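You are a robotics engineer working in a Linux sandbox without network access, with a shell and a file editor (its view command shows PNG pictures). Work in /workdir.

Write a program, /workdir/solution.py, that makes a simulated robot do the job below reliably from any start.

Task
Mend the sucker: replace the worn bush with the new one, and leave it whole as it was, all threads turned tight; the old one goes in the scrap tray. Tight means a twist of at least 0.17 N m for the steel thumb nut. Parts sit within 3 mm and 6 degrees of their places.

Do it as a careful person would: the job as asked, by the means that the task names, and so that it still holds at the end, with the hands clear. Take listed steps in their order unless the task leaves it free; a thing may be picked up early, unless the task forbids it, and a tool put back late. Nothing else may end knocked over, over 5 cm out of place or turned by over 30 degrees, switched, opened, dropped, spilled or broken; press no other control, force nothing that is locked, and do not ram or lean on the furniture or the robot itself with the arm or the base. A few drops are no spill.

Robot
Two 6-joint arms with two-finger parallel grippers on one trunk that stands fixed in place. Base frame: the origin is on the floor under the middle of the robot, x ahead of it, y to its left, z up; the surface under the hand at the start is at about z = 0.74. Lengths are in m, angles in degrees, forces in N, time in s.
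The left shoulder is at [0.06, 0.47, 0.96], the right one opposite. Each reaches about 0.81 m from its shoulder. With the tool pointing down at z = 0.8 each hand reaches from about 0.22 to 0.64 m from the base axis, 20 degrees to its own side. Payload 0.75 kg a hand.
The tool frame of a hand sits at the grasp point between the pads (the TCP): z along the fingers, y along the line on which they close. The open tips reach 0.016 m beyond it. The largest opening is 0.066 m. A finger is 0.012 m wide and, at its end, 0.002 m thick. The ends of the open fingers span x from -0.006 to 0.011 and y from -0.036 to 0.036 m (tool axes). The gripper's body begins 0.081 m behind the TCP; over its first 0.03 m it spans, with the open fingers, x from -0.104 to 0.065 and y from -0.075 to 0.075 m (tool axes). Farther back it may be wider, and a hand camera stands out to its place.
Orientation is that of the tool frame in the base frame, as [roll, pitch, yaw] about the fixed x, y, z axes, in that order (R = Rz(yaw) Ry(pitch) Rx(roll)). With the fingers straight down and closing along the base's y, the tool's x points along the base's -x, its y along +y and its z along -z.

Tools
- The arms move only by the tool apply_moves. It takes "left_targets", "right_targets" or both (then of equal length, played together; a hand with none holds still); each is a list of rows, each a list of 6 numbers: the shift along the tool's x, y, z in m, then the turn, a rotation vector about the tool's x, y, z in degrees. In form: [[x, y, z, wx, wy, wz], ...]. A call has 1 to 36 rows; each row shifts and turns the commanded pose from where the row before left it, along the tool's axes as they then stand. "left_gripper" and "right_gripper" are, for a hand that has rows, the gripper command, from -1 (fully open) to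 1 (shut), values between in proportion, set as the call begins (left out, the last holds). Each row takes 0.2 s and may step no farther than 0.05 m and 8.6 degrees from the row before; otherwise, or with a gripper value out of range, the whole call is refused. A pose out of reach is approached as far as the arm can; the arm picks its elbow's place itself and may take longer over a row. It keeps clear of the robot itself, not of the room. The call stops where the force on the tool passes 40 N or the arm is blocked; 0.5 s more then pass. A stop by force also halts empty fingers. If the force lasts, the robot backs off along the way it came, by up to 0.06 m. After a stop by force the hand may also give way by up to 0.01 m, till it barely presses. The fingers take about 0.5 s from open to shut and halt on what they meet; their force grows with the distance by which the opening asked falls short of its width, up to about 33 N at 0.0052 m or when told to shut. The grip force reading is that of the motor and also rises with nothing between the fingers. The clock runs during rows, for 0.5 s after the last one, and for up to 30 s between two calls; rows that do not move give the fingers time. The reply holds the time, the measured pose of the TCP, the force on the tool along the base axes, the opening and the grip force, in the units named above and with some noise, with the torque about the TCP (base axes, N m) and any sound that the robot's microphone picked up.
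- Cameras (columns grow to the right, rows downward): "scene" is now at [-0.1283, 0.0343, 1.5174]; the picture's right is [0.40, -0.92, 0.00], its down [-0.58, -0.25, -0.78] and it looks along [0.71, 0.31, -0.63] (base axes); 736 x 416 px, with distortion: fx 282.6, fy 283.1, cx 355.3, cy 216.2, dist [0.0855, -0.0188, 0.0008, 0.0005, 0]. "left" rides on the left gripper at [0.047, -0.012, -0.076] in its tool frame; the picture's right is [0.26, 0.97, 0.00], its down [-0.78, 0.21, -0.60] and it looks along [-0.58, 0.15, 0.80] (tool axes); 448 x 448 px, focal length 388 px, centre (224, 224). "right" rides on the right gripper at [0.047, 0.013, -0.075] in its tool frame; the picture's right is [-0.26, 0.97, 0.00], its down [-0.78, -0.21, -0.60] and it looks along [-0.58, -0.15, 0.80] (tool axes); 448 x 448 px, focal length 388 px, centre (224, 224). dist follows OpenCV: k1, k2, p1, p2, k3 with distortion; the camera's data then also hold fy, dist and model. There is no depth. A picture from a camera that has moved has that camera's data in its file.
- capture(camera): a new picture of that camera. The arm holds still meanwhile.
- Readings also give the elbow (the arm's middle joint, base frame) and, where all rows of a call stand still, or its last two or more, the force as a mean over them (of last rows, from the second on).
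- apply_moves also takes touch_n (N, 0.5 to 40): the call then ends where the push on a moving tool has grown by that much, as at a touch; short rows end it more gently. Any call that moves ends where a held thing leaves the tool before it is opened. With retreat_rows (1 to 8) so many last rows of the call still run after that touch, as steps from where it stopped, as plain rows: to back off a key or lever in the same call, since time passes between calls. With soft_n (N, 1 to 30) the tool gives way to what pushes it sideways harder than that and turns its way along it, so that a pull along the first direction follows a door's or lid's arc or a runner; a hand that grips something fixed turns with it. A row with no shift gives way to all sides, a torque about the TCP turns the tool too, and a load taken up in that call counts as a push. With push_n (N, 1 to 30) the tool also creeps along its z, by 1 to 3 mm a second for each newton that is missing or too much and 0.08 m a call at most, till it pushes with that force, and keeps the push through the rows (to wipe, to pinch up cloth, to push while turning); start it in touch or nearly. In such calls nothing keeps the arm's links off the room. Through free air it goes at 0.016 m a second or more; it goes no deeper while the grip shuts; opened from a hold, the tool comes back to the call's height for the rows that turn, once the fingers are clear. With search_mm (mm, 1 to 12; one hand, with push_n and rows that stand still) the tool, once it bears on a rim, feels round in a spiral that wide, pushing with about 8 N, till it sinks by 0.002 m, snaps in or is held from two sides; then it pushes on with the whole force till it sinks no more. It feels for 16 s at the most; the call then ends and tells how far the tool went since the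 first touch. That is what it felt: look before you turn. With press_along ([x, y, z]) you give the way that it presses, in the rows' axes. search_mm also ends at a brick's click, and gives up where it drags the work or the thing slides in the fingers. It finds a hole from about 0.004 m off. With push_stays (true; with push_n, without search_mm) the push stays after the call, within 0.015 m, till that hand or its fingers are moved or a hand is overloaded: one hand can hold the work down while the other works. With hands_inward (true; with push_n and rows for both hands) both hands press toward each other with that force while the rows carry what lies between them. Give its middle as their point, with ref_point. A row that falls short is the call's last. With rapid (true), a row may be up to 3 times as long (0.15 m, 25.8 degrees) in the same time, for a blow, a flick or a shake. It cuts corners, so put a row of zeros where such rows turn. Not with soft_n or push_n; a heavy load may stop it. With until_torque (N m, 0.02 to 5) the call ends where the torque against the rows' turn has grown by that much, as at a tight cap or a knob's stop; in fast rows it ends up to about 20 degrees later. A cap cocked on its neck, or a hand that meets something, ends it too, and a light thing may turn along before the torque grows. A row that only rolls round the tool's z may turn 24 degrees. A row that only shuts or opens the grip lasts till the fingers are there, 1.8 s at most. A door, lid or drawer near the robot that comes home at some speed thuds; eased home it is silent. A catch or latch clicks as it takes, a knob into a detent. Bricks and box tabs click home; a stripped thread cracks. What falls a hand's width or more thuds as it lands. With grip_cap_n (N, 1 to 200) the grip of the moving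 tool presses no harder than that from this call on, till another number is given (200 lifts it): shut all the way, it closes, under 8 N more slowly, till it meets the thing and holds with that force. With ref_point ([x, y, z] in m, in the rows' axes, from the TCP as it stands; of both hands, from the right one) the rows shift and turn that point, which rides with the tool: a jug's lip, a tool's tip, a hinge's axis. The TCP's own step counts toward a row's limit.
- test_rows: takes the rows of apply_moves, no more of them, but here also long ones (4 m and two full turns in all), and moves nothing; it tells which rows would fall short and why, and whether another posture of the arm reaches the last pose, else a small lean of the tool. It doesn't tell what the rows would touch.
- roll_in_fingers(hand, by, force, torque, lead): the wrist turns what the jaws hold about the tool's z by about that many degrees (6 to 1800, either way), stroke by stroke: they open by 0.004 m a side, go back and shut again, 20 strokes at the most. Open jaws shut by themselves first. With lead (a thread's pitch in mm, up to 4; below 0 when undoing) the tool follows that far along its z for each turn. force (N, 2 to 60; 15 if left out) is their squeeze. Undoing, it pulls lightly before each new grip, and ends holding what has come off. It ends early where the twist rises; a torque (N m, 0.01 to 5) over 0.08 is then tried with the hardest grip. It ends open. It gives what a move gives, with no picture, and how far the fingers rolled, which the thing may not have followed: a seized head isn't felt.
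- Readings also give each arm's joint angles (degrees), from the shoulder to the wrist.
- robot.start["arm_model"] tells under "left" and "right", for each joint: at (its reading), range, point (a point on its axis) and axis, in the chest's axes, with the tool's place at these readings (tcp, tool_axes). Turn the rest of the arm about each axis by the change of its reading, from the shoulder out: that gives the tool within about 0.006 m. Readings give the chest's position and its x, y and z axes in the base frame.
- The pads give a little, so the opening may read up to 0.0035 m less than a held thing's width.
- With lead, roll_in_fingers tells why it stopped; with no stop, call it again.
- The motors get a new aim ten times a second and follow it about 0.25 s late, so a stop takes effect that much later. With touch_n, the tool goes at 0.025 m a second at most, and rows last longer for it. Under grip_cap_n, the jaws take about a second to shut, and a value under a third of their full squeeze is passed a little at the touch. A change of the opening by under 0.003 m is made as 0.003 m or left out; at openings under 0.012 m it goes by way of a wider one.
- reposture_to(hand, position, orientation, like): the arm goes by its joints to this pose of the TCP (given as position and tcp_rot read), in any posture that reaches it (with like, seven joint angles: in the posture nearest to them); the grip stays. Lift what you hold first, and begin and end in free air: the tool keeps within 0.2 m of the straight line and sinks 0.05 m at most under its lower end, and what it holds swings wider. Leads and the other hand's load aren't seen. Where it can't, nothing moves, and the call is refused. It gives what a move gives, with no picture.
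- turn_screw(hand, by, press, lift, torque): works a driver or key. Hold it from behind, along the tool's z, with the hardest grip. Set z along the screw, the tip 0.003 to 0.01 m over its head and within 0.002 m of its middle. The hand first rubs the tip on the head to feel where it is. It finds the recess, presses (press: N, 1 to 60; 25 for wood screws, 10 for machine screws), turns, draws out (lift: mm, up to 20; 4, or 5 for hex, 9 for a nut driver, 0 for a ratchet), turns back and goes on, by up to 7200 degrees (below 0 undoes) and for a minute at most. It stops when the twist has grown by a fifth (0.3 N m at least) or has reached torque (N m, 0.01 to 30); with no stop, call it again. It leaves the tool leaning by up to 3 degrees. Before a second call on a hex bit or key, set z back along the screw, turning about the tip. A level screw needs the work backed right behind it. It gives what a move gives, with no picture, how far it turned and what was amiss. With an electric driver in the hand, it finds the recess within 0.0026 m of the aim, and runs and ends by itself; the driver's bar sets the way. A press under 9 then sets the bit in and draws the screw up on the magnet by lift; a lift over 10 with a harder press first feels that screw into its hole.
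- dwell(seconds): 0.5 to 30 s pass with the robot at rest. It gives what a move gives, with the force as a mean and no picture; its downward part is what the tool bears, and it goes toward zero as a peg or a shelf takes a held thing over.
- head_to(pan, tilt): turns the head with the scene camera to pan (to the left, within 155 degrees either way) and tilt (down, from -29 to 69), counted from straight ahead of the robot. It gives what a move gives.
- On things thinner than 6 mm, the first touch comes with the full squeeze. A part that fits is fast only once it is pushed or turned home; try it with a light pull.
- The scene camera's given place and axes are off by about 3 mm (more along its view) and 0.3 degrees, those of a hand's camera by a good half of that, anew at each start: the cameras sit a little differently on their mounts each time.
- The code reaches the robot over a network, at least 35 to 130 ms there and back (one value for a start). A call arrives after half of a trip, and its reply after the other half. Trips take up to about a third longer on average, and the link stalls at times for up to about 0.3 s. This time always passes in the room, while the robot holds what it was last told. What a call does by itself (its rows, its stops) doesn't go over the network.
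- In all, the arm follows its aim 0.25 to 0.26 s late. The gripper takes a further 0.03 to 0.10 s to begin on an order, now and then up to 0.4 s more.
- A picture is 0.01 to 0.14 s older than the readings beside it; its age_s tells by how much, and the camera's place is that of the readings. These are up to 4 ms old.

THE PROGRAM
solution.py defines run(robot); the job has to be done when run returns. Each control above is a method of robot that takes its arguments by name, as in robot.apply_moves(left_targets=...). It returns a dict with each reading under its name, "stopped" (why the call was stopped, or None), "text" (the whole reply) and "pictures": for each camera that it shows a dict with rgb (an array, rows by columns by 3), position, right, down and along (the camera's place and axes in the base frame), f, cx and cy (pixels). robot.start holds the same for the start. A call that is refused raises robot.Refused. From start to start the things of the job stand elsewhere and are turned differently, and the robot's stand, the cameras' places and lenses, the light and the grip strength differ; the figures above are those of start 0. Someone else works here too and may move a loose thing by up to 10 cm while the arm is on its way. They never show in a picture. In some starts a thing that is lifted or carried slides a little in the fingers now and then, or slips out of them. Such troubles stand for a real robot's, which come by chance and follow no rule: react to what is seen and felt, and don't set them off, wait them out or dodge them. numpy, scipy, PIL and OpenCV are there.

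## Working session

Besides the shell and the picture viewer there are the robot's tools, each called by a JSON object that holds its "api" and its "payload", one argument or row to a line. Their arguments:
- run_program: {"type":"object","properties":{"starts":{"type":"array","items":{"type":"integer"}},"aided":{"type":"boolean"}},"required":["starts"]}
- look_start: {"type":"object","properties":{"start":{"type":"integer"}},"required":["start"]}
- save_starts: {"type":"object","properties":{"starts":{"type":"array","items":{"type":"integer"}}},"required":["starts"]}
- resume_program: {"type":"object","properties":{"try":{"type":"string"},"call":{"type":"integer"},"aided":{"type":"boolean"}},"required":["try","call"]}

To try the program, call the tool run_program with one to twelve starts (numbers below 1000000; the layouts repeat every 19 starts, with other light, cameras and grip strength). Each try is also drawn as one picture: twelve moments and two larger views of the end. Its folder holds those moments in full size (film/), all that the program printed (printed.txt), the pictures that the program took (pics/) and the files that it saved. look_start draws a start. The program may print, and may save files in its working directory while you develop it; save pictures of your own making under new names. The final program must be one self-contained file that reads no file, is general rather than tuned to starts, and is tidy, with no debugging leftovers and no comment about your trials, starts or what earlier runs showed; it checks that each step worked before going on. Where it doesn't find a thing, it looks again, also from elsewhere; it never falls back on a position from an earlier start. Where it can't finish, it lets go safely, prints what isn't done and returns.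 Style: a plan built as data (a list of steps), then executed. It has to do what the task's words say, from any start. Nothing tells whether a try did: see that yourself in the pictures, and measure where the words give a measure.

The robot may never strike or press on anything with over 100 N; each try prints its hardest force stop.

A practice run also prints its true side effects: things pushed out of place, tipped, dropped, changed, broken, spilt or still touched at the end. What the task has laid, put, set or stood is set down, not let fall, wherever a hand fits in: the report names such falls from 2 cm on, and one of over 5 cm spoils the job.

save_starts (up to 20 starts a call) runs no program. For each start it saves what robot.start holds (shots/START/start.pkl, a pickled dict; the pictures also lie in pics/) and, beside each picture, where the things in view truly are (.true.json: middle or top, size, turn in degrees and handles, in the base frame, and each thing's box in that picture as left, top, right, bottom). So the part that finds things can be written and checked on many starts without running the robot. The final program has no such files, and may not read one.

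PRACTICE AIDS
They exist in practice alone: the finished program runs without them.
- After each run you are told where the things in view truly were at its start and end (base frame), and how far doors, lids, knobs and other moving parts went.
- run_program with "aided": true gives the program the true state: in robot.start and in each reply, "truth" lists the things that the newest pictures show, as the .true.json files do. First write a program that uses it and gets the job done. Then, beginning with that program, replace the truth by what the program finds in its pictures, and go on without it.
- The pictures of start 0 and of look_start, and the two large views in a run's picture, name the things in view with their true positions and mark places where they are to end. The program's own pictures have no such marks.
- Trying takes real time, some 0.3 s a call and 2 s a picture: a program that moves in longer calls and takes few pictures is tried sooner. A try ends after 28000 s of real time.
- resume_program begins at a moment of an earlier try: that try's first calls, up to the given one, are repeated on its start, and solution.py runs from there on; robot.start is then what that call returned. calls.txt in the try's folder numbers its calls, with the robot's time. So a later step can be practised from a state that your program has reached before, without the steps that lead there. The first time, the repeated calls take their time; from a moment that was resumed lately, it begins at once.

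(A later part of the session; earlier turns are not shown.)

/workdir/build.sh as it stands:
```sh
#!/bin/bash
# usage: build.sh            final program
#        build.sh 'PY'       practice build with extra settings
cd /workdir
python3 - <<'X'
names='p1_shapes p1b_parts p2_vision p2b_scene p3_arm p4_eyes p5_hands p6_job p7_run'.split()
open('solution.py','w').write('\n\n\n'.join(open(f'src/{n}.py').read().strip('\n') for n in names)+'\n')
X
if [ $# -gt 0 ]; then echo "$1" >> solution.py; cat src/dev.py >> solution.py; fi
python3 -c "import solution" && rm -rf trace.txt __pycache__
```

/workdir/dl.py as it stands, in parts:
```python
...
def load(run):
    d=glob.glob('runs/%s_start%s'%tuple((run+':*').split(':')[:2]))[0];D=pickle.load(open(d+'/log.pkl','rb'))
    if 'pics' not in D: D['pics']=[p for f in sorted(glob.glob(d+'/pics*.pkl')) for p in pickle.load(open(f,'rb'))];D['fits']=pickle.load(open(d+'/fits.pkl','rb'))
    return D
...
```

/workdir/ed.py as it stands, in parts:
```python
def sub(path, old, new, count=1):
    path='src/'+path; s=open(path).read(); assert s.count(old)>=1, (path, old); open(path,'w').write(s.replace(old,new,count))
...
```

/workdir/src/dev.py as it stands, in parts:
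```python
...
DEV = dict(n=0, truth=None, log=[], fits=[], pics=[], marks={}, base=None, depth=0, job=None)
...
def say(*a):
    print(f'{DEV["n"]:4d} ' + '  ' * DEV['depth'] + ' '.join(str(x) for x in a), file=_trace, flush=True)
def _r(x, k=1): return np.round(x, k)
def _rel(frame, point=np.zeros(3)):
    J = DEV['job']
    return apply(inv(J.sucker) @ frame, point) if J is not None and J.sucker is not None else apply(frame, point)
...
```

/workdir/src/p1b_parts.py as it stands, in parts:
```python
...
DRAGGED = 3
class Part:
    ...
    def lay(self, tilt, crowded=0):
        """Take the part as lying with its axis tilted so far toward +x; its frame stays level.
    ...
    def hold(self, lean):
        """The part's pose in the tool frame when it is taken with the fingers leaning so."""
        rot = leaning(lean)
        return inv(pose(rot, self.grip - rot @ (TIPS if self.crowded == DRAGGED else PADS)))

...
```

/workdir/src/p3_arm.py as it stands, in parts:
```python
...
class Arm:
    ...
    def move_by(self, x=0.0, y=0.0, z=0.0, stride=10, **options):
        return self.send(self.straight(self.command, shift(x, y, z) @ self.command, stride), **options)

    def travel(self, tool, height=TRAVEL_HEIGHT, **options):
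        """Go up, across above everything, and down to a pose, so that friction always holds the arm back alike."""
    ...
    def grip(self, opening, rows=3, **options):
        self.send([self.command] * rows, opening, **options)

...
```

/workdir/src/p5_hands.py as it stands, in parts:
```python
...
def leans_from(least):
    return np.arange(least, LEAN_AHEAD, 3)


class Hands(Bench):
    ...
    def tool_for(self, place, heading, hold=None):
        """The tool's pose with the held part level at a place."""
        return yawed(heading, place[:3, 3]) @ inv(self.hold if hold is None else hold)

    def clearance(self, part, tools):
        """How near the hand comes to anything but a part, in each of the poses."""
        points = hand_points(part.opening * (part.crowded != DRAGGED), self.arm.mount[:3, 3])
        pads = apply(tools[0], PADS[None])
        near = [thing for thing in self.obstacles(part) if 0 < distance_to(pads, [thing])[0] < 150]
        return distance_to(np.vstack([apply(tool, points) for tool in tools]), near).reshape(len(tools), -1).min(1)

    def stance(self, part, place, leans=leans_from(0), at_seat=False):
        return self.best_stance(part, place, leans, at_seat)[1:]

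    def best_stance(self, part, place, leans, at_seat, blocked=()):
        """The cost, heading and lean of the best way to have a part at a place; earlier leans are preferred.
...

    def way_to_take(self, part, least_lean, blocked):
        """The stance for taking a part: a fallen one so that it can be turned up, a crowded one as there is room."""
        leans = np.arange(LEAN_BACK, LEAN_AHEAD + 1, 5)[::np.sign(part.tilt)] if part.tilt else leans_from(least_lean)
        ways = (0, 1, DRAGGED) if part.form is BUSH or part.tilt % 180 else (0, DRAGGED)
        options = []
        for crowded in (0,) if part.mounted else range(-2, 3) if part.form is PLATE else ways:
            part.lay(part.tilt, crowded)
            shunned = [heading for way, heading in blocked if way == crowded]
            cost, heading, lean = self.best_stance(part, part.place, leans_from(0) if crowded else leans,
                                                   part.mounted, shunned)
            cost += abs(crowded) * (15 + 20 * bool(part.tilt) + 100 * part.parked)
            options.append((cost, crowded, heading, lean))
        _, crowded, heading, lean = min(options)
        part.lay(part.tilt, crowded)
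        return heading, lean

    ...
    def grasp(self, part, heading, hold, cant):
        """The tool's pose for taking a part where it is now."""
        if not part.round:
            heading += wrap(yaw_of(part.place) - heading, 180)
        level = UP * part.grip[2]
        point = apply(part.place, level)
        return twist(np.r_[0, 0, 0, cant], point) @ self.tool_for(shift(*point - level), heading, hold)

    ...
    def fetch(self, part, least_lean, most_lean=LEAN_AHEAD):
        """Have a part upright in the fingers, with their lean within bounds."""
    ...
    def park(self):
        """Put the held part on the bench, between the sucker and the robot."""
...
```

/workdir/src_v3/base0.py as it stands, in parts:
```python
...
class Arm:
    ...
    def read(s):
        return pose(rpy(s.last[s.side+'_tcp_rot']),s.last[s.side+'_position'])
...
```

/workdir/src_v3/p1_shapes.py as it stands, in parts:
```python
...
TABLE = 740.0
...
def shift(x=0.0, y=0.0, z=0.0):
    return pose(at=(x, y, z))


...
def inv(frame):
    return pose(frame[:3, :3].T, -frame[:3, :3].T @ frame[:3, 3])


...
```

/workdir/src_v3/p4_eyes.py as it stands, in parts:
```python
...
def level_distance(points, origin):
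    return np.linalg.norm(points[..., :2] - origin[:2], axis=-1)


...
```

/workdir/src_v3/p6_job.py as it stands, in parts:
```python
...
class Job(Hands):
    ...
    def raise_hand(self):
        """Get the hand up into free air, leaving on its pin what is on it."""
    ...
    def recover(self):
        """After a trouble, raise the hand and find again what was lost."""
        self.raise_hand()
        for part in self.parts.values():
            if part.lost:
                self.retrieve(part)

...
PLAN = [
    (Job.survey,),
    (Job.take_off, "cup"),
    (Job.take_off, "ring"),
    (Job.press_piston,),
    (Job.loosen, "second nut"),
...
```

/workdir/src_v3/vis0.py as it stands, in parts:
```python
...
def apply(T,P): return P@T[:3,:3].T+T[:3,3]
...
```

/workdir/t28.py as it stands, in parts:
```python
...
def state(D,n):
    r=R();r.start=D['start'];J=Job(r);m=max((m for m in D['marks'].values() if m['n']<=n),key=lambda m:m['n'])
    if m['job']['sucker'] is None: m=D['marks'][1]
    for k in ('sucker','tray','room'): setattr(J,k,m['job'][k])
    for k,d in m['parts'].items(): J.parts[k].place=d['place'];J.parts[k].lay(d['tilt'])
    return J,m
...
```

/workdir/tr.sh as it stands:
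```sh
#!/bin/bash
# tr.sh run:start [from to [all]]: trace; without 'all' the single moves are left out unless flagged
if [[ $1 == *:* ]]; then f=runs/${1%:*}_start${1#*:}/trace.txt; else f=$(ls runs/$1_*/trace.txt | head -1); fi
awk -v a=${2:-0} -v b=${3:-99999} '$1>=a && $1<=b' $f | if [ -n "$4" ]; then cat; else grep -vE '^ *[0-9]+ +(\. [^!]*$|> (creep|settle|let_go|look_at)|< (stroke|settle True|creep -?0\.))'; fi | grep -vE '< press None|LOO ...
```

```bash
cd /workdir && cat > t51.py <<'E'
from t28 import *
np.set_printoptions(precision=0,suppress=True,linewidth=250)
for run in ('083:264','083:260','082:250'):
 D=load(run);J,m=state(D,D['marks'][14]['n']);J.arm=J.arms[m['job']['arm'][1]]
 for k,v in m['arms'][J.arm.side].items(): setattr(J.arm,k,v)
 p=J.parts['first nut'];arm=J.arm;print(run,level_distance(J.sucker[:3,3],arm.chain.shoulder))
 for y in (40,46,54,62):
  out=[]
  for x in range(-60,61,15):
   p.place=J.sucker@shift(x,y,0);o=[]
   for c,off in ((0,0),(3,0),(3,8)):
    p.lay(0,c);pl=p.place@shift(0,off,0);cost,h,l=J.best_stance(p,pl,leans_from(0)[::2],False);T=J.tool_for(pl,h,p.hold(l))
    o.append(f'{J.clearance(p,[T])[0]:.0f}')
   out.append(f"{'/'.join(o):10s}")
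  print(y,*out,flush=True)
E
python3 t51.py
```

```text
083:264 568.6537687663923
40 10/4/11    0/3/11     -4/2/4     -3/1/5     -3/-6/-2   -3/-5/-3   -7/-3/-1   -3/-4/-1   0/-3/2    
46 12/9/12    2/9/11     -3/7/8     -1/3/11    -3/-3/1    -0/-3/-0   -5/-2/4    -1/-2/4    2/-0/-0   
54 12/12/12   4/11/14    0/8/13     -0/11/11   -2/1/6     -0/-0/5    -1/4/6     -3/4/8     0/-0/1    
62 10/12/13   7/14/14    4/13/12    -2/11/12   -1/6/5     0/5/6      -4/6/8     -2/8/9     -2/1/7    
083:260 587.3491000804928
40 4/1/5      -3/-1/6    -7/-1/-1   -8/-6/-3   -9/-6/-5   -9/-6/-5   -12/-9/-5  -5/-9/-5   1/-7/-7   
46 4/4/8      -1/4/4     -5/-2/3    -4/-4/-0   -5/-6/-4   -10/-6/-3  -8/-7/-1   -5/-5/-1   2/-8/-5   
54 3/8/11     1/4/11     -0/3/4     -2/-0/5    -2/-4/0    -3/-3/-2   -5/-1/2    -3/-1/-3   -3/-5/-2  
62 2/11/12    4/11/13    -1/4/7     -2/5/3     -2/0/-1    -2/-2/-1   -3/2/-1    -4/-3/-3   -5/-2/1   
082:250 593.6340748344742
40 6/7/6      -1/-1/4    -8/-1/4    -11/-3/4   -11/-3/-2  -14/-6/-6  -10/-6/-4  -7/-6/-3   -2/-10/-6 
46 6/5/12     -1/4/9     -6/5/9     -6/2/6     -10/-3/1   -10/-6/-2  -12/-5/-2  -6/-9/-2   -2/-8/-5  
54 7/12/12    -1/9/11    -3/9/13    -4/6/11    -4/1/3     0/-2/1     -7/-2/-1   -3/-2/-3   -2/-5/-3  
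62 3/12/13    5/11/15    0/13/13    -2/11/11   -2/3/2     -2/1/4     -3/-1/-1   -8/-3/-1   -7/-3/-7  
```

```bash
cd /workdir && python3 - <<'E'
from ed import *
sub(H,'''    def way_to_take(self, part, least_lean, blocked):
''','''    def handle_of(self, part):
        """Where the hand goes for a part: to its place, or to drag it, to its side away from the sucker."""
        side = np.sign((inv(self.sucker) @ part.place)[1, 3]) * (part.crowded == DRAGGED and part.tilt % 180 == 0)
        return shift(*8 * side * self.sucker[:3, 1]) @ part.place

    def way_to_take(self, part, least_lean, blocked):
''')
sub(H,"self.best_stance(part, part.place, leans_from(0) if crowded else leans,","self.best_stance(part, self.handle_of(part), leans_from(0) if crowded else leans,")
sub(H,"        point = apply(part.place, level)\n","        point = apply(self.handle_of(part), level)\n")
E
cat >> src/dev.py <<'E'
def drop_behind(job, name, x, y, z=25):
    p = job.parts[name]; job.fetch(p, 0); arm = job.arm
    place = job.sucker @ shift(x, y, z)
    heading, _ = job.stance(p, place, [job.lean])
    arm.travel(job.tool_for(place, heading, p.hold(14)), height=TABLE + 190); arm.holding = False; arm.grip(p.opening)
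    arm.move_by(z=30, stride=4)
    job.recover()
E
grep -n "^ *[0-9]* == 9 \|STEP RAISED" runs/083_start267/trace.txt; ./tr.sh 083:267 0 9999 all | awk '/##### scrap/ {f=1} f' | grep -n "w 11\.\|w 33\." | head -14 | cut -c1-120
```

```text
625: 422 == 9 @call 422 clock 585.4
658: 443 STEP RAISED the part has left the fingers
766: 501 STEP RAISED something is in the way of the worn bush
790: 509 STEP RAISED something is in the way of the worn bush
818: 521 STEP RAISED something is in the way of the worn bush
843: 530 STEP RAISED something is in the way of the worn bush
16:429 pads [-0.6 -0.9 56.6] hd -40 lag [0 -1.2 0.4 0.1 -0.3 -0.2] eff -9.5 w 33.2 g 33 F [-10 6 3] Tz 0.06 tw 0.02 
19:431 foot [0.1 0.1 38.5] hd -48 lag [0 1 0.5 0.1 0 0.1] eff 7.9 w 33.2 g 33 F [6 -4 -8] Tz -0.06 tw -0.02 
21:433 foot [4.6 3.5 55.9] hd -47 lag [0.1 1.2 0.3 0.3 -0.3 0.7] eff 10.0 w 11.1 g 33 F [9 -7 -11] Tz 0.13 tw 0.12 
22:434 foot [2.3 3.8 56.7] hd -34 lag [0.1 2.2 0.5 -0.2 -0.5 -1.3] eff 18.2 w 11.1 g 33 F [17 -10 -16] Tz -0.2 tw -0.23 
23:435 foot [6.2 5.7 72.2] hd -48 lag [0.3 2 0.5 0.3 0.5 0.5] eff 16.0 w 11.1 g 33 F [2 -2 -12] Tz 0.01 tw 0.04 
24:436 foot [3.1 7.9 85.2] hd -32 lag [0.1 1.3 0.1 -0.1 0.1 -0.1] eff 10.7 w 11.1 g 33 F [6 -4 -10] Tz 0.04 tw 0.01 
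25:437 foot [3.7 2.8 88.1] hd -48 lag [0.3 1.5 0.1 0.2 0 0] eff 11.8 w 11.1 g 33 F [5 -3 -12] Tz 0.0 tw -0.01 
113:492 pads [-63.9 -245 16.8] hd -106 lag [-0.1 -0.6 0 0.5 -0.4 -0.2] eff -8.3 w 33.2 g 33 F [-2 6 4] Tz 0.01 tw 0.00 
115:494 foot [-69.6 -243.8 4.6] hd -107 lag [0 1.2 0 0.5 0 -0.1] eff 16.5 w 33.2 g 33 F [1 -1 -11] Tz 0.03 tw -0.03 
116:495 foot [-67.4 -240.3 14.3] hd -106 lag [0 1.2 -0.1 0.4 0 -0] eff 16.6 w 33.2 g 33 F [2 -4 -10] Tz 0.14 tw -0.05 
123:497 foot [-78.1 -242.9 13.2] hd -104 lag [-0.2 -1.1 -0.2 -0.6 0.5 0.8] eff -18.0 w 33.2 g 33 F [-6 3 12] Tz -0.02 tw
126:499 foot [-73.5 -242.5 12.8] hd -103 lag [0 -1.2 0.1 -0.4 0.3 0.7] eff -18.3 w 33.2 g 33 F [-4 4 13] Tz -0.03 tw 0.0
127:500 foot [-70.9 -241.4 12.9] hd -103 lag [0 -0.6 0.2 -0.1 -0.3 -0.1] eff -9.1 w 33.2 g 32 F [-7 2 6] Tz 0.02 tw 0.02
135:503 foot [-75 -245.6 128.6] hd -102 lag [0 0.6 0.6 -0.2 -0.2 -0.2] eff 9.4 w 33.2 g 33 F [1 -2 -11] Tz 0.28 tw 0.12 
```

```bash
cd /workdir && grep " 585\.[0-9] " runs/083_start267/calls.txt; cat > cases2.txt <<'E'
CASES={585.4:(('083_start267',9,0),PLAN[9:12])}
E
./build.sh "$(cat cases.txt; echo; cat cases2.txt; echo TRIES=5)"
```

```text
421 585.4 s apply_moves
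422 585.5 s capture
```

{"api": "resume_program", "payload": {
  "try": "083_start267",
  "call": 422
}}

```text
start 267: the program ran to its end; ended at 771 s after 161 calls; force stops 1, the hardest at 40 N; side effects: none; picture: runs/085_start267/film.png
truly, at the start (base frame, m): new bush middle [0.515, 0.053, 0.755], turned 96.0 degrees; blue cover plate middle [0.54, 0.17, 0.804], turned -90.0 degrees; steel thumb nut middle [0.54, 0.215, 0.814], turned -90.0 degrees; steel thumb nut middle [0.54, 0.125, 0.814], turned -90.0 degrees; red sucker cup middle [0.54, 0.17, 0.847], turned -90.0 degrees; worn bush middle [0.54, 0.17, 0.793], turned -90.0 degrees; scrap tray top [0.27, -0.11, 0.744], turned -101.0 degrees; scrap tray middle [0.27, -0.11, 0.752], turned -101.0 degrees
truly, at the end (base frame, m): sucker piston middle [0.54, 0.17, 0.803], turned -98.0 degrees; new bush middle [0.54, 0.17, 0.793], turned 147.0 degrees; blue cover plate middle [0.379, 0.391, 0.744], turned -15.0 degrees; white spacer ring middle [0.452, 0.301, 0.746], turned -82.0 degrees; steel thumb nut middle [0.37, 0.266, 0.746], turned -69.0 degrees; steel thumb nut middle [0.397, 0.175, 0.746], turned -57.0 degrees; red sucker cup middle [0.432, 0.237, 0.748], turned -89.0 degrees; worn bush middle [0.278, -0.106, 0.759], turned -108.0 degrees; scrap tray top [0.27, -0.11, 0.744], turned -101.0 degrees; leaflet middle [0.814, 0.059, 0.873], turned -77.0 degrees; scrap tray middle [0.27, -0.11, 0.752], turned -101.0 degrees
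[436] scrap worn bush: the part has left the fingers
The sucker is mended, and the worn bush is in the scrap tray.

calls 583 pictures 24 real 189 clock 770.8
```

```bash
cd /workdir && ./tr.sh 085:267 428 442 all | cut -c1-130 | head -50
```

```text
428 < sight 0.62/537 corr [-0.1 0.1 -0.5] [0.2 -0.1 0.1]
428 < locate worn bush True 0.73/202 foot [-0.3 0.2 38.2] mid [-0.2 0.1] tilt 0.4 
428 > creep @[-0.5 -0.3 69.8] force=3 near=1
429 pads [0.2 -0.2 60.2] hd -40 lag [0 -1.1 -0.1 0 0 -0.2] eff -8.6 w 49.1 g 0 F [2 -2 4] Tz 0.0 tw -0.02 
430 pads [-0.1 -0.7 58.8] hd -40 lag [0 -1.3 0.1 0.1 0 -0.3] eff -10.3 w 49.1 g 0 F [3 -2 4] Tz -0.02 tw -0.04 
431 pads [-0.6 -0.7 56.7] hd -40 lag [0 -1.2 0.1 0.1 0.2 -0.3] eff -9.6 w 49.1 g 0 F [-2 1 4] Tz 0.0 tw -0.03 
431 < creep -0.96
431 > settle @[-0.5 -0.3 69.8]
432 pads [-0.5 -0.4 56.6] hd -40 lag [0.1 -1.2 0.1 -0.1 0.1 -0.1] eff -9.6 w 33.2 g 33 F [7 -3 7] Tz -0.03 tw -0.02 
433 > draw_off worn bush
433 > creep @[-0.8 -0.9 152.8] force=30 stride=4 wiggle=8 near=2
434 foot [0 0 38.7] hd -48 lag [0 0.9 0.6 0.1 -0.1 0.2] eff 7.4 w 33.2 g 33 F [4 -2 -9] Tz 0.04 tw 0.05 
435 foot [4.9 6.3 54.3] hd -32 lag [0.1 0.9 0.4 -0.1 0.3 -0.2] eff 7.3 w 34.0 g 0 F [3 -2 -5] Tz 0.0 tw -0.03 
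436 foot [5 3.3 55.8] hd -47 lag [0.3 1.3 0.2 0.2 -0.3 0.9] eff 10.5 w 10.8 g 33 F [5 -4 -7] Tz 0.05 tw 0.09 
436 < creep RAISED Slip the part has left the fingers
436 < draw_off RAISED Slip the part has left the fingers
436 STEP RAISED the part has left the fingers
436 > recover
438 pads [4.3 1.1 74.3] hd -48 lag [0 0 0 0 0.3 -0.1] eff -0.1 w 25.7 g 0 F [-7 5 -2] Tz -0.05 tw -0.05 
439 pads [5.7 2.3 145.4] hd -48 lag [0 1.2 0.1 0.2 -0.1 -0.3] eff 9.5 w 25.7 g 0 F [2 -2 -7] Tz -0.03 tw -0.02 
439 > retrieve worn bush
439 > look_at [533.12 164.92 778] 150 0
440 pads [-7.8 -23.6 157] hd -33 lag [-0.1 -1.2 0 0.1 -0.1 -0.3] eff -9.9 w 65.6 g 0 F [3 -1 5] Tz -0.05 tw -0.04 
441 < sight 0.73/692 corr [-0.1 -0.2 0] [-0.1 0 -0]
441 < locate worn bush True 0.76/207 foot [-0.3 0 38.1] mid [-0.4 -0.5] tilt 1.8 
441 ##### scrap worn bush
441 < stance (-70.29,12)
441 < stance (-70.29,12)
441 > reach_for worn bush 12
441 < way_to_take (-40.09,12) crowded 0
442 pads [-0.1 -1.4 122.2] hd -40 lag [0.1 -0.2 -0.9 -0.1 0.6 0.3] eff -1.6 w 48.6 g 0 F [6 -5 4] Tz -0.02 tw -0.00 
```

```bash
cd /workdir && python3 - <<'E'
s=open('src/dev.py').read()
s=s[:s.index('def drop_behind')]+'''def drop_behind(job, name):
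    p = job.parts[name]; job.fetch(p, 12); arm = job.arm
    rng = DEV.setdefault('rng', np.random.default_rng(int(1e4 * arm.read[0, 3])))
    place = job.sucker @ shift(rng.uniform(-60, 60), rng.uniform(32, 42) + p.radius, 32)
    heading, _ = job.stance(p, place, [job.lean])
    arm.travel(job.tool_for(place, heading), height=TABLE + 190); arm.holding = False; arm.grip(p.width + 4)
    say('!! DROP', name, _r(_rel(place)))
    arm.move_by(z=30, stride=4)
    job.raise_hand()
def get_back(job, name):
    job.recover(); job.fetch(job.parts[name], 0); job.park()
'''
open('src/dev.py','w').write(s)
E
cat > cases3.txt <<'E'
def drop(job, n): drop_behind(job, n)
def back(job, n): get_back(job, n)
PLAN[3:] = [s for n in ('ring', 'new bush', 'cup') for s in ((drop, n), (back, n))]
E
./build.sh "$(cat cases3.txt)"
```

```text
(no output)
```

{"api": "run_program", "payload": {
  "starts": [0,1,2,3,4,5,6,7],
  "aided": true
}}

```text
start 0: the program ran to its end; ended at 319 s after 214 calls; force stops 0; side effects: none; picture: runs/086_start0/film.png
truly, at the start (base frame, m): sucker piston middle [0.509, 0.255, 0.802], turned -45.0 degrees; new bush middle [0.333, 0.271, 0.755], turned 20.0 degrees; blue cover plate middle [0.509, 0.255, 0.804], turned -45.0 degrees; white spacer ring middle [0.509, 0.255, 0.832], turned -45.0 degrees; steel thumb nut middle [0.477, 0.286, 0.814], turned -45.0 degrees; steel thumb nut middle [0.541, 0.223, 0.814], turned -45.0 degrees; red sucker cup middle [0.509, 0.255, 0.847], turned -45.0 degrees; worn bush middle [0.509, 0.255, 0.793], turned -45.0 degrees; scrap tray top [0.516, -0.134, 0.744], turned -56.0 degrees; scrap tray middle [0.516, -0.134, 0.752], turned -56.0 degrees
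truly, at the end (base frame, m): sucker piston middle [0.51, 0.254, 0.811], turned -45.0 degrees; new bush middle [0.56, 0.276, 0.755], turned 89.0 degrees; blue cover plate middle [0.509, 0.255, 0.804], turned -45.0 degrees; white spacer ring middle [0.454, 0.377, 0.746], turned 177.0 degrees; steel thumb nut middle [0.477, 0.286, 0.814], turned -45.0 degrees; steel thumb nut middle [0.541, 0.223, 0.814], turned -45.0 degrees; red sucker cup middle [0.394, 0.349, 0.748], turned -39.0 degrees; worn bush middle [0.509, 0.255, 0.793], turned -45.0 degrees; scrap tray top [0.516, -0.134, 0.744], turned -56.0 degrees; scrap tray middle [0.516, -0.134, 0.752], turned -56.0 degrees
[153] back new bush: the fingers missed the new bush
[167] back new bush: the fingers missed the new bush
[181] back new bush: the fingers missed the new bush
[196] back new bush: the fingers missed the new bush
[210] back new bush: the fingers missed the new bush
Not done: back new bush, drop cup, back cup

calls 214 pictures 43 real 313 clock 319.3

start 1: the program ran to its end; ended at 604 s after 456 calls; force stops 0; side effects: none; picture: runs/086_start1/film.png
truly, at the start (base frame, m): new bush middle [0.515, 0.053, 0.755], turned 96.0 degrees; blue cover plate middle [0.54, 0.17, 0.804], turned -90.0 degrees; steel thumb nut middle [0.54, 0.215, 0.814], turned -90.0 degrees; steel thumb nut middle [0.54, 0.125, 0.814], turned -90.0 degrees; red sucker cup middle [0.54, 0.17, 0.847], turned -90.0 degrees; scrap tray top [0.27, -0.11, 0.744], turned -101.0 degrees; scrap tray middle [0.27, -0.11, 0.752], turned -101.0 degrees
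truly, at the end (base frame, m): sucker piston middle [0.54, 0.169, 0.811], turned -92.0 degrees; new bush middle [0.589, 0.15, 0.756], turned -147.0 degrees; blue cover plate middle [0.54, 0.17, 0.804], turned -90.0 degrees; white spacer ring middle [0.456, 0.301, 0.746], turned -72.0 degrees; steel thumb nut middle [0.54, 0.215, 0.814], turned -90.0 degrees; steel thumb nut middle [0.54, 0.125, 0.814], turned -90.0 degrees; red sucker cup middle [0.427, 0.24, 0.748], turned -90.0 degrees; worn bush middle [0.54, 0.17, 0.793], turned -90.0 degrees; scrap tray top [0.27, -0.11, 0.744], turned -101.0 degrees; scrap tray middle [0.27, -0.11, 0.752], turned -101.0 degrees
[57] take off ring: the part has left the fingers
[73] take off ring: the part has left the fingers
[250] back new bush: the fingers missed the new bush
[303] back new bush: the fingers missed the new bush
[357] back new bush: the fingers missed the new bush
[408] back new bush: the fingers missed the new bush
[452] back new bush: the fingers missed the new bush
Not done: back new bush, drop cup, back cup

calls 456 pictures 84 real 664 clock 603.8

start 2: the program ran to its end; ended at 412 s after 249 calls; force stops 0; side effects: none; picture: runs/086_start2/film.png
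truly, at the start (base frame, m): new bush middle [0.337, 0.218, 0.755], turned -172.0 degrees; blue cover plate middle [0.509, 0.255, 0.804], turned -45.0 degrees; steel thumb nut middle [0.477, 0.286, 0.814], turned -45.0 degrees; steel thumb nut middle [0.541, 0.223, 0.814], turned -45.0 degrees; red sucker cup middle [0.509, 0.255, 0.847], turned -45.0 degrees; scrap tray top [0.516, -0.134, 0.744], turned -56.0 degrees; scrap tray middle [0.516, -0.134, 0.752], turned -56.0 degrees; leaflet middle [0.746, 0.383, 0.873], turned -57.0 degrees
truly, at the end (base frame, m): sucker piston middle [0.51, 0.254, 0.811], turned -45.0 degrees; new bush middle [0.525, 0.311, 0.755], turned 114.0 degrees; blue cover plate middle [0.509, 0.255, 0.804], turned -45.0 degrees; white spacer ring middle [0.437, 0.373, 0.746], turned -33.0 degrees; steel thumb nut middle [0.477, 0.286, 0.814], turned -45.0 degrees; steel thumb nut middle [0.541, 0.223, 0.814], turned -45.0 degrees; red sucker cup middle [0.38, 0.328, 0.748], turned -43.0 degrees; worn bush middle [0.509, 0.254, 0.793], turned -45.0 degrees; scrap tray top [0.516, -0.134, 0.744], turned -56.0 degrees; scrap tray middle [0.516, -0.134, 0.752], turned -56.0 degrees; leaflet middle [0.746, 0.383, 0.873], turned -57.0 degrees
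[174] back new bush: the fingers missed the new bush
[189] back new bush: the fingers missed the new bush
[210] back new bush: the fingers missed the new bush
[231] back new bush: the fingers missed the new bush
[245] back new bush: the fingers missed the new bush
Not done: back new bush, drop cup, back cup

calls 249 pictures 53 real 404 clock 411.9

start 3: the program ran to its end; ended at 1846 s after 731 calls; force stops 1, the hardest at 40 N; side effects: none; picture: runs/086_start3/film.png
truly, at the start (base frame, m): sucker piston middle [0.54, 0.12, 0.802], turned -90.0 degrees; new bush middle [0.574, 0.238, 0.755], turned -24.0 degrees; blue cover plate middle [0.54, 0.12, 0.804], turned -90.0 degrees; white spacer ring middle [0.54, 0.12, 0.832], turned -90.0 degrees; steel thumb nut middle [0.54, 0.165, 0.814], turned -90.0 degrees; steel thumb nut middle [0.54, 0.075, 0.814], turned -90.0 degrees; red sucker cup middle [0.54, 0.12, 0.847], turned -90.0 degrees; worn bush middle [0.54, 0.12, 0.793], turned -90.0 degrees; scrap tray top [0.27, -0.16, 0.744], turned -101.0 degrees; scrap tray middle [0.27, -0.16, 0.752], turned -101.0 degrees
truly, at the end (base frame, m): sucker piston middle [0.539, 0.12, 0.811], turned -88.0 degrees; new bush middle [0.574, 0.238, 0.755], turned -24.0 degrees; blue cover plate middle [0.54, 0.12, 0.804], turned -90.0 degrees; white spacer ring middle [0.578, 0.157, 0.749], turned -63.0 degrees; steel thumb nut middle [0.54, 0.165, 0.814], turned -90.0 degrees; steel thumb nut middle [0.54, 0.075, 0.814], turned -91.0 degrees; red sucker cup middle [0.435, 0.198, 0.748], turned -90.0 degrees; worn bush middle [0.539, 0.12, 0.793], turned -90.0 degrees; scrap tray top [0.27, -0.16, 0.744], turned -101.0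 degrees; scrap tray middle [0.27, -0.16, 0.752], turned -101.0 degrees
[250] back ring: the fingers missed the ring
[286] back ring: the fingers missed the ring
[391] back ring: the fingers could not be put round the ring
[582] back ring: the ring is nowhere to be seen
back ring: the ring is nowhere to be seen
Not done: back ring, drop new bush, back new bush, drop cup, back cup

calls 731 pictures 255 real 1719 clock 1845.8

start 4: the program ran to its end; ended at 2058 s after 717 calls; force stops 0; side effects: none; picture: runs/086_start4/film.png
truly, at the start (base frame, m): new bush middle [0.662, 0.236, 0.755], turned -79.0 degrees; blue cover plate middle [0.54, 0.17, 0.804], turned -90.0 degrees; steel thumb nut middle [0.54, 0.215, 0.814], turned -90.0 degrees; steel thumb nut middle [0.54, 0.125, 0.814], turned -90.0 degrees; red sucker cup middle [0.54, 0.17, 0.847], turned -90.0 degrees; scrap tray top [0.27, -0.11, 0.744], turned -101.0 degrees; scrap tray middle [0.27, -0.11, 0.752], turned -101.0 degrees
truly, at the end (base frame, m): sucker piston middle [0.54, 0.17, 0.811], turned -90.0 degrees; new bush middle [0.662, 0.236, 0.755], turned -79.0 degrees; blue cover plate middle [0.54, 0.17, 0.804], turned -90.0 degrees; steel thumb nut middle [0.54, 0.215, 0.814], turned -90.0 degrees; steel thumb nut middle [0.54, 0.125, 0.814], turned -90.0 degrees; red sucker cup middle [0.432, 0.24, 0.748], turned -89.0 degrees; worn bush middle [0.54, 0.17, 0.793], turned -90.0 degrees; scrap tray top [0.27, -0.11, 0.744], turned -101.0 degrees; scrap tray middle [0.27, -0.11, 0.752], turned -101.0 degrees
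[225] back ring: the ring is nowhere to be seen
back ring: the right hand has been forced off its way
[492] back ring: the ring is nowhere to be seen
back ring: the ring is nowhere to be seen
[713] back ring: the ring is nowhere to be seen
Not done: back ring, drop new bush, back new bush, drop cup, back cup

calls 717 pictures 278 real 1810 clock 2058.3

start 5: the program ran to its end; ended at 982 s after 651 calls; force stops 0; side effects: none; picture: runs/086_start5/film.png
truly, at the start (base frame, m): sucker piston middle [0.54, 0.17, 0.802], turned -90.0 degrees; new bush middle [0.608, 0.408, 0.755], turned 48.0 degrees; blue cover plate middle [0.54, 0.17, 0.804], turned -90.0 degrees; white spacer ring middle [0.54, 0.17, 0.832], turned -90.0 degrees; steel thumb nut middle [0.54, 0.215, 0.814], turned -90.0 degrees; steel thumb nut middle [0.54, 0.125, 0.814], turned -90.0 degrees; red sucker cup middle [0.54, 0.17, 0.847], turned -90.0 degrees; worn bush middle [0.54, 0.17, 0.793], turned -90.0 degrees; scrap tray top [0.27, -0.11, 0.744], turned -101.0 degrees; scrap tray middle [0.27, -0.11, 0.752], turned -101.0 degrees
truly, at the end (base frame, m): sucker piston middle [0.54, 0.17, 0.808], turned -90.0 degrees; new bush middle [0.608, 0.408, 0.755], turned 48.0 degrees; blue cover plate middle [0.54, 0.17, 0.804], turned -90.0 degrees; white spacer ring middle [0.586, 0.148, 0.746], turned -69.0 degrees; steel thumb nut middle [0.54, 0.215, 0.814], turned -90.0 degrees; steel thumb nut middle [0.54, 0.125, 0.814], turned -90.0 degrees; red sucker cup middle [0.43, 0.237, 0.748], turned -90.0 degrees; worn bush middle [0.54, 0.17, 0.793], turned -90.0 degrees; scrap tray top [0.27, -0.11, 0.744], turned -101.0 degrees; scrap tray middle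 [0.27, -0.11, 0.752], turned -101.0 degrees
[210] back ring: the fingers could not be put round the ring
[313] back ring: the fingers could not be put round the ring
[423] back ring: the fingers could not be put round the ring
[536] back ring: the fingers could not be put round the ring
[647] back ring: the fingers could not be put round the ring
Not done: back ring, drop new bush, back new bush, drop cup, back cup

calls 651 pictures 66 real 1098 clock 982.4

start 6: the program ran to its end; ended at 721 s after 466 calls; force stops 1, the hardest at 59 N; side effects: none; picture: runs/086_start6/film.png
truly, at the start (base frame, m): new bush middle [0.599, 0.261, 0.755], turned -88.0 degrees; blue cover plate middle [0.54, 0.17, 0.804], turned -90.0 degrees; steel thumb nut middle [0.54, 0.215, 0.814], turned -90.0 degrees; steel thumb nut middle [0.54, 0.125, 0.814], turned -90.0 degrees; red sucker cup middle [0.54, 0.17, 0.847], turned -90.0 degrees; scrap tray top [0.27, -0.11, 0.744], turned -101.0 degrees; scrap tray middle [0.27, -0.11, 0.752], turned -101.0 degrees
truly, at the end (base frame, m): 
[142] back ring: the fingers missed the ring
[268] back new bush: the fingers missed the new bush
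[313] back new bush: the fingers missed the new bush
[352] back new bush: the fingers missed the new bush
[406] back new bush: the fingers could not be put round the new bush
[462] back new bush: the fingers could not be put round the new bush
Not done: back new bush, drop cup, back cup

calls 466 pictures 113 real 778 clock 721.1

start 7: the program ran to its end; ended at 1841 s after 792 calls; force stops 0; side effects: none; picture: runs/086_start7/film.png
truly, at the start (base frame, m): sucker piston middle [0.54, 0.17, 0.802], turned -90.0 degrees; blue cover plate middle [0.54, 0.17, 0.804], turned -90.0 degrees; white spacer ring middle [0.54, 0.17, 0.832], turned -90.0 degrees; steel thumb nut middle [0.54, 0.215, 0.814], turned -90.0 degrees; steel thumb nut middle [0.54, 0.125, 0.814], turned -90.0 degrees; red sucker cup middle [0.54, 0.17, 0.847], turned -90.0 degrees; worn bush middle [0.54, 0.17, 0.793], turned -90.0 degrees; scrap tray top [0.27, -0.11, 0.744], turned -101.0 degrees; scrap tray middle [0.27, -0.11, 0.752], turned -101.0 degrees
truly, at the end (base frame, m): sucker piston middle [0.54, 0.169, 0.811], turned -91.0 degrees; new bush middle [0.589, 0.127, 0.755], turned -63.0 degrees; blue cover plate middle [0.54, 0.17, 0.804], turned -90.0 degrees; white spacer ring middle [0.469, 0.294, 0.746], turned -78.0 degrees; steel thumb nut middle [0.54, 0.215, 0.814], turned -89.0 degrees; steel thumb nut middle [0.54, 0.125, 0.814], turned -89.0 degrees; red sucker cup middle [0.423, 0.24, 0.748], turned -90.0 degrees; worn bush middle [0.54, 0.169, 0.793], turned -90.0 degrees; scrap tray top [0.27, -0.11, 0.744], turned -101.0 degrees; scrap tray middle [0.27, -0.11, 0.752], turned -101.0 degrees
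[389] back new bush: the new bush is nowhere to be seen
back new bush: the new bush is nowhere to be seen
[588] back new bush: the new bush is nowhere to be seen
back new bush: the new bush is nowhere to be seen
[788] back new bush: the new bush is nowhere to be seen
Not done: back new bush, drop cup, back cup

calls 792 pictures 280 real 1653 clock 1841.4
```

```bash
cd /workdir && for s in 0 1 2 3 4 5 6 7; do echo "== $s"; grep -E "DROP|way_to_take|#####|drag_clear" runs/086_start$s/trace.txt | awk '/##### drop ring/ {f=1} f' | sed -E 's/ +/ /g; s/< way_to_take//; s/crowded /c/; s/> drag_clear.*/DRAG/; s/##### /#/' | head -22 | tr '\n' ';' | cut -c1-700; echo; done; ./tr.sh 086:0 136 156 all | cut -c1-140
```

```text
== 0
 67 #drop ring; 67  (-13.34,12) c0; 82 !! DROP ring [ 8.6 48.6 32. ]; 86 #back ring; 99  (55.11,0) c0; 123 #drop new bush; 123  (-36.69,12) c0; 136 !! DROP new bush [24.6 55.3 32. ]; 140 #back new bush; 145  (-24.68,0) c0; 156 #back new bush; 159  (-24.68,0) c0; 170 #back new bush; 173  (-24.68,0) c0; 184 #back new bush; 187  (-24.68,0) c0; 199 #back new bush; 202  (-24.68,0) c0;

== 1
 105 #drop ring; 105  (-23.81,12) c0; 119 !! DROP ring [-35.3 48.7 32. ]; 123 #back ring; 137  (-3.89,3) c3; 139 DRAG; 162  (44.12,0) c0; 164  (4.55,3) c0; 189 #drop new bush; 189  (-72.93,12) c0; 202 !! DROP new bush [26.9 50.6 32. ]; 206 #back new bush; 211  (-39.76,3) c0; 219  (-49.76,3) c0; 229  (-59.76,3) c0; 238  (-69.76,3) c0; 253 #back new bush; 256  (-39.76,3) c0; 271  (-49.76,3) c0; 281  (-59.76,3) c0; 293  (-69.76,3) c0; 306 #back new bush;

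== 2
 68 #drop ring; 68  (-13.71,12) c0; 83 !! DROP ring [17. 43.1 32. ]; 87 #back ring; 100  (-66.26,3) c1; 114  (-148.19,18) c0; 142 #drop new bush; 142  (-42.43,12) c0; 156 !! DROP new bush [-27. 50.8 32. ]; 160 #back new bush; 165  (-23.91,0) c0; 177 #back new bush; 180  (-23.91,0) c0; 192 #back new bush; 195  (-23.91,0) c0; 201  (-33.91,0) c0; 213 #back new bush; 216  (-23.91,0) c0; 222  (-33.91,0) c0; 234 #back new bush; 237  (-23.91,0) c0;

== 3
 70 #drop ring; 70  (-43.84,12) c0; 83 !! DROP ring [-30.9 44. 32. ]; 87 #back ring; 103  (-98.40,30) c3; 106 DRAG; 125  (17.03,6) c0; 135  (6.38,6) c1; 152  (-8.54,36) c1; 177  (-7.11,12) c3; 211  (-34.32,30) c0; 237  (-35.81,6) c1; 253 #back ring; 256  (-35.60,9) c1; 262  (-43.05,9) c1; 289 #back ring; 292  (-35.77,9) c1; 298  (-42.89,9) c1; 314  (-28.19,9) c1; 322  (0.69,40) c0; 333  (0.58,40) c0; 344  (6.37,9) c1;

== 4
 66 #drop ring; 66  (-39.84,12) c0; 79 !! DROP ring [56.8 50.8 32. ]; 83 #back ring; 108  (-43.55,15) c1; 125  (-12.53,39) c1; 146  (-46.24,36) c0; 171  (-31.08,0) c1; 239  (53.30,39) c1; 241  (52.93,39) c1; 253 #back ring; 256  (-104.04,0) c1; 265  (2.51,40) c0; 278  (-36.29,33) c0; 289  (-51.28,30) c1; 331  (-104.55,0) c1; 378  (-8.67,15) c1; 415  (-10.21,12) c1; 436  (-31.42,0) c1; 564 #back ring; 567  (-51.50,33) c1; 576  (1.86,40) c0;

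== 5
 70 #drop ring; 70  (-23.33,12) c0; 86 !! DROP ring [23. 46.3 32. ]; 90 #back ring; 106  (-61.00,15) c3; 109 DRAG; 128  (-20.91,18) c0; 130  (-61.01,15) c3; 132 DRAG; 153  (-20.91,18) c0; 155  (-60.98,15) c3; 157 DRAG; 182  (-20.90,18) c0; 184  (-61.01,15) c3; 186 DRAG; 208  (-20.89,18) c0; 213 #back ring; 216  (-61.00,15) c3; 218 DRAG; 238  (-20.88,18) c0; 240  (-61.02,15) c3; 242 DRAG;

== 6
 71 #drop ring; 71  (-39.91,12) c0; 85 !! DROP ring [-30.1 44.9 32. ]; 89 #back ring; 103  (11.98,6) c1; 127  (-1.05,25) c0; 145 #back ring; 148  (-1.21,25) c0; 177  (-33.02,0) c0; 199 #drop new bush; 199  (-104.04,12) c0; 201  (0.94,12) c0; 219 !! DROP new bush [18.3 53. 32. ]; 223 #back new bush; 228  (-40.90,6) c0; 234  (-50.90,9) c0; 238  (-50.90,9) c0; 244  (-60.90,9) c0; 248  (-60.90,9) c0; 254  (-70.90,9) c0; 258  (-70.90,9) c0; 271 #back new bush;

== 7
 69 #drop ring; 69  (-23.93,12) c0; 84 !! DROP ring [-30.1 43.7 32. ]; 88 #back ring; 102  (-12.17,9) c3; 104 DRAG; 126  (-9.38,3) c0; 150 #drop new bush; 150  (-1.84,21) c3; 152 DRAG; 172  (-36.87,18) c1; 174  (-8.13,21) c1; 176  (-8.10,18) c1; 205  (-40.97,-35) c0; 228  (-32.23,12) c0; 242 !! DROP new bush [52.3 55.2 32. ]; 246 #back new bush; 251  (-18.58,18) c0; 255  (-18.58,18) c0; 295  (-26.77,15) c1; 335  (-26.63,15) c1; 447 #back new bush;

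136 foot [22.8 53.7 29.2] hd 32 lag [0 -1 0.1 0.1 -0.2 0.1] eff -8.9 w 38.1 g 0 F [0 0 4] Tz 0.05 tw 0.00 
136 !! DROP new bush [24.6 55.3 32]
137 foot [14.7 50.3 40.8] hd 31 lag [0.1 0.4 1.2 0 -0.5 0.1] eff 3.5 w 38.1 g 0 F [0 -2 -8] Tz -0.09 tw -0.06 
139 pads [15.3 50 60.4] hd 31 lag [0 0 0.1 0.2 0.1 -0] eff -0.2 w 53.2 g 0 F [-5 2 -1] Tz -0.05 tw -0.01 
140 pads [15.7 49.4 147.4] hd 30 lag [0 0.9 0.4 0 0.1 0.1] eff 7.4 w 53.2 g 0 F [0 -1 -8] Tz -0.09 tw -0.05 
140 == 6 @call 140 clock 214.9
140 ##### back new bush
140 > recover
142 pads [15.1 48.5 148.2] hd 30 lag [0 -0.1 0 0.1 0.3 -0.1] eff -0.7 w 65.9 g 0 F [-8 3 -4] Tz -0.06 tw -0.02 
143 pads [14.1 48.4 150.4] hd 30 lag [0 0.3 0.7 0.1 -0.4 0.3] eff 2.7 w 65.9 g 0 F [-3 2 -6] Tz -0.06 tw -0.01 
143 > retrieve new bush
143 > look_at [507.54 255.08 778] 150 0
144 pads [-22.7 -12.2 153.5] hd -25 lag [-0.2 -0.5 -0.2 -0.1 0 0] eff -4.4 w 65.9 g 0 F [8 -4 3] Tz -0.01 tw -0.00 
145 < sight 0.69/849 corr [-0.2 -0.3 0.1] [0.1 -0.1 0.1]
145 < locate new bush True 0.58/76 foot [0 0.6 37.8] mid [0 0.7] tilt 0.1 | true [21 51] foot 0 tilt 0
145 > reach_for new bush 0
145 < way_to_take (-24.68,0) crowded 0
146 pads [0.6 0.4 127.6] hd -25 lag [0.1 -0.7 -0.7 -0.1 0.3 -0.3] eff -6.6 w 48.9 g 0 F [4 -1 4] Tz -0.02 tw -0.05 
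147 < sight 0.68/549 corr [-0.2 0.8 -0.3] [-0.2 0.3 -0]
147 < locate new bush True 0.54/79 foot [1.2 -0.4 37.8] mid [1.2 -0.3] tilt 0.5 | true [21 51] foot 0 tilt 0
148 pads [-0.1 0.6 65.5] hd -24 lag [-0.1 -1 -0.4 0.1 0.3 -0.2] eff -8.9 w 48.9 g 0 F [3 -1 5] Tz 0.06 tw 0.01 
149 < sight 0.55/482 corr [0.1 -0.2 -0] [-0.1 0.3 0]
149 < locate new bush True 0.53/73 foot [1.1 -0.5 37.6] mid [1.1 -0.3] tilt 0.4 | true [21 51] foot 0 tilt 0
149 > creep @[2.9 0.4 69.1] force=3 near=1
150 pads [-0.8 1.2 59.8] hd -24 lag [-0.2 -0.8 -0.3 0 0.1 -0.1] eff -7.0 w 48.9 g 0 F [-1 0 4] Tz -0.01 tw -0.01 
151 pads [-0.1 0.4 57.4] hd -24 lag [-0.3 -0.8 -0.2 0.1 0.2 -0.2] eff -7.2 w 48.9 g 0 F [4 -2 5] Tz -0.01 tw -0.01 
151 < creep 0.27
151 > settle @[2.9 0.4 69.1]
152 pads [0.1 0.2 57.1] hd -26 lag [-0.2 -0.8 -0.1 -0.1 0 -1.5] eff -7.2 w 43.2 g 32 F [0 1 3] Tz -0.2 tw -0.21 
153 pads [0.4 -0.5 57.1] hd -24 lag [-0.1 -0.8 -0.2 -0.1 0 0.2] eff -7.1 w 49.1 g 0 F [-2 1 2] Tz 0.01 tw 0.02 
153 STEP RAISED the fingers missed the new bush
153 > recover
155 pads [-0.4 -1.1 56.9] hd -24 lag [0 0.1 -0.1 0.1 0.3 -0.1] eff 0.5 w 64.3 g 0 F [4 -2 -1] Tz 0.0 tw -0.02 
156 pads [0.2 -2 146.9] hd -25 lag [0 0.8 0.8 0 -0.5 0.1] eff 7.2 w 64.3 g 0 F [1 -1 -8] Tz -0.05 tw -0.03 
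156 ##### back new bush
156 > recover
```

```bash
cd /workdir && ./tr.sh 086:5 103 132 all | cut -c1-125; ./tr.sh 086:7 150 175 | cut -c1-140
```

```text
103 pads [66.7 -48.6 156.8] hd 19 lag [-0.1 -0.9 -0.6 0.4 0.7 -0.5] eff -7.5 w 65.7 g 0 F [2 -1 5] Tz 0.03 tw -0.03 
104 < sight 0.79/903 corr [0.6 -0.3 -0.8] [0.3 0 0]
104 < scan ring False 0.77/107 foot [16 40.9 0] mid [16 40.9] tilt 0.0 
104 > look_at [586.44 151.59 740] 260 -50
105 pads [-56.4 5.2 143.2] hd -81 lag [0.2 0.6 -0.7 -0.1 0.7 0.1] eff 5.5 w 65.7 g 0 F [18 -10 1] Tz 0.01 tw -0.01 
106 < sight 0.75/804 corr [0.3 0.2 0.4] [-0.3 0.4 -0]
106 < scan ring True 0.82/113 foot [21.6 45.5 -0.4] mid [21.6 45.5] tilt 0.3 | true [22 46] foot 0 tilt 0
106 > reach_for ring 0
106 < way_to_take (-61.00,15) crowded 3
108 pads [21.4 52.2 61.3] hd -61 lag [0.1 -1.2 -0.5 -0.1 0.5 0.3] eff -8.6 w 32.7 g 0 F [3 -2 5] Tz 0.02 tw 0.05 
109 < scan ring True 0.87/106 foot [22.1 45.8 -0.6] mid [22.1 45.7] tilt 0.4 | true [22 46] foot 0 tilt 0
109 > drag_clear ring @[20.9 53 28.8]
110 pads [20.9 51.3 58.6] hd -61 lag [0 -1 -0.3 0 0.4 0.2] eff -7.5 w 0.0 g 26 F [2 -1 4] Tz -0.02 tw 0.02 
110 > creep @[20.9 53 37.8] [2.9 0 16] force=2 near=2
111 pads [20.9 51.6 54.4] hd -61 lag [0 -1 -0.2 0 0.6 0.3] eff -7.3 w 0.0 g 26 F [-3 2 3] Tz 0.01 tw 0.06 
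112 pads [21.1 54.2 53.2] hd -61 lag [0 -1.1 -0.2 -0.3 0.4 0.5] eff -8.4 w 0.0 g 26 F [1 -1 4] Tz 0.0 tw 0.06 
113 pads [20 51 45.1] hd -61 lag [0 -1.3 0.8 0 -0.3 -0] eff -10.1 w 0.0 g 26 F [5 -3 2] Tz -0.06 tw -0.01 
114 pads [21.2 52.6 41.1] hd -61 lag [0.1 -0.9 0 -0.2 0.2 0.1] eff -6.7 w 0.0 g 26 F [-20 11 2] Tz 0.04 tw 0.00 
115 pads [21.5 53.3 38.1] hd -61 lag [0.1 -0.8 -0.2 -0.3 0.4 0.1] eff -6.0 w 0.0 g 26 F [-1 1 4] Tz -0.07 tw -0.02 
116 pads [22.2 54.8 38.4] hd -61 lag [0 -0.9 -0.5 -0.3 0.6 -0] eff -6.8 w 0.0 g 26 F [-1 0 4] Tz -0.07 tw -0.03 
117 pads [20.8 51.9 32] hd -61 lag [0 -1.1 -0.1 0.2 0 -0.1] eff -8.3 w 0.0 g 26 F [1 -2 3] Tz 0.02 tw 0.01 
118 pads [20.1 52 26] hd -61 lag [0 -0.7 -0.5 0.1 0.5 -0.3] eff -5.0 w 0.0 g 26 F [-18 9 3] Tz 0.09 tw 0.03 
118 < creep 0.24
118 > settle @[20.9 53 28.8] [2.9 0 16] level=1.20
119 pads [21.1 54 24.7] hd -61 lag [0 -0.6 -0.4 -0.2 0.1 -0] eff -4.1 w 0.0 g 26 F [6 -2 2] Tz -0.12 tw -0.04 
119 > creep @[20.9 53 25.8] [2.9 0 16] force=4
120 pads [21.1 54.2 24.1] hd -61 lag [0 -0.9 -0.5 -0.2 0.3 0.1] eff -6.6 w 0.0 g 26 F [-17 10 5] Tz 0.03 tw -0.01 
121 pads [20.9 54.6 23.7] hd -61 lag [-0.1 -1.3 -0.8 0.1 0 -0] eff -9.4 w 0.0 g 25 F [-5 3 6] Tz -0.01 tw 0.02 
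122 pads [20.6 54.7 23.6] hd -61 lag [-0.1 -1.7 -1 0.3 -0.1 0.3] eff -12.7 w 0.0 g 25 F [-8 5 12] Tz 0.03 tw 0.09 
123 pads [20.3 54.8 23.4] hd -61 lag [-0.1 -1.8 -1.3 0.4 0 0.3] eff -13.4 w 0.0 g 26 F [-10 5 12] Tz 0.07 tw 0.10 
124 pads [20.3 54.8 23.4] hd -61 lag [-0.1 -1.9 -1.3 0.4 -0.1 0.5] eff -14.2 w 0.0 g 25 F [11 -6 14] Tz -0.05 tw 0.10 
125 pads [20.3 54.8 23.4] hd -61 lag [-0.1 -1.9 -1.3 0.4 -0.1 0.5] eff -14.0 w 0.0 g 26 F [12 -6 14] Tz -0.07 tw 0.08 
125 < creep 9.70
125 > press 3 14 [26.81 22.5 0]
126 ! apply_moves HEARD None None None None clock 193.2
127 pads [13.8 65.5 22.3] hd -62 lag [-0.1 0.1 -0.5 0 0.4 0.1] eff 0.6 w 0.0 g 26 F [-12 6 0] Tz 0.03 tw 0.01 
128 pads [12.9 61.7 39] hd -62 lag [-0.1 1 0.2 0.1 0.1 -0.1] eff 7.2 w 0.0 g 26 F [4 -1 -7] Tz 0.03 tw 0.03 
128 < way_to_take (-20.91,18) crowded 0
129 pads [-3.5 69.3 34.3] hd -21 lag [-0.1 -1.1 -0.2 -0.1 0.4 -0.1] eff -8.1 w 33.0 g 0 F [3 -1 4] Tz 0.04 tw 0.01 
130 < scan ring True 0.89/69 foot [21.7 45.5 -0.1] mid [21.8 45.5] tilt 0.2 | true [22 46] foot 0 tilt 0
130 < way_to_take (-61.01,15) crowded 3
131 pads [21.7 51.3 61.2] hd -61 lag [0.1 -1.1 -0.5 0 0.6 0.3] eff -8.4 w 33.0 g 0 F [1 -1 5] Tz -0.04 tw 0.01 
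132 < scan ring True 0.88/108 foot [22 45.6 -0.5] mid [22 45.6] tilt 0.1 | true [22 46] foot 0 tilt 0
132 > drag_clear ring @[20.8 52.9 28.9]
150 < locate ring True 0.95/112 foot [-124.2 -70 -1.2] mid [-124.2 -70.1] tilt 0.2 | true [-124 -71] foot 0 tilt 0
150 == 5 @call 150 clock 228.2
150 ##### drop new bush
150 > reach_for new bush 12
150 < way_to_take (-1.84,21) crowded 3
152 < scan new bush True 0.72/181 foot [31.2 56.1 0.3] mid [31.2 55.9] tilt 0.8 | true [31 56] foot 0 tilt 0
152 > drag_clear new bush @[31.1 60.6 46.3]
161 < creep -1.40
169 < creep 3.27
169 > press 3 14 [26.81 22.5 0]
170 ! apply_moves HEARD None None None None clock 262.2
172 < way_to_take (-36.87,18) crowded 1
174 < scan new bush True REST -67 0.62/223 foot [15.9 67.2 -0.4] mid [16 67.2] tilt 0.5 | true [19 65] foot -9 tilt 67
174 < way_to_take (-8.13,21) crowded 1
```

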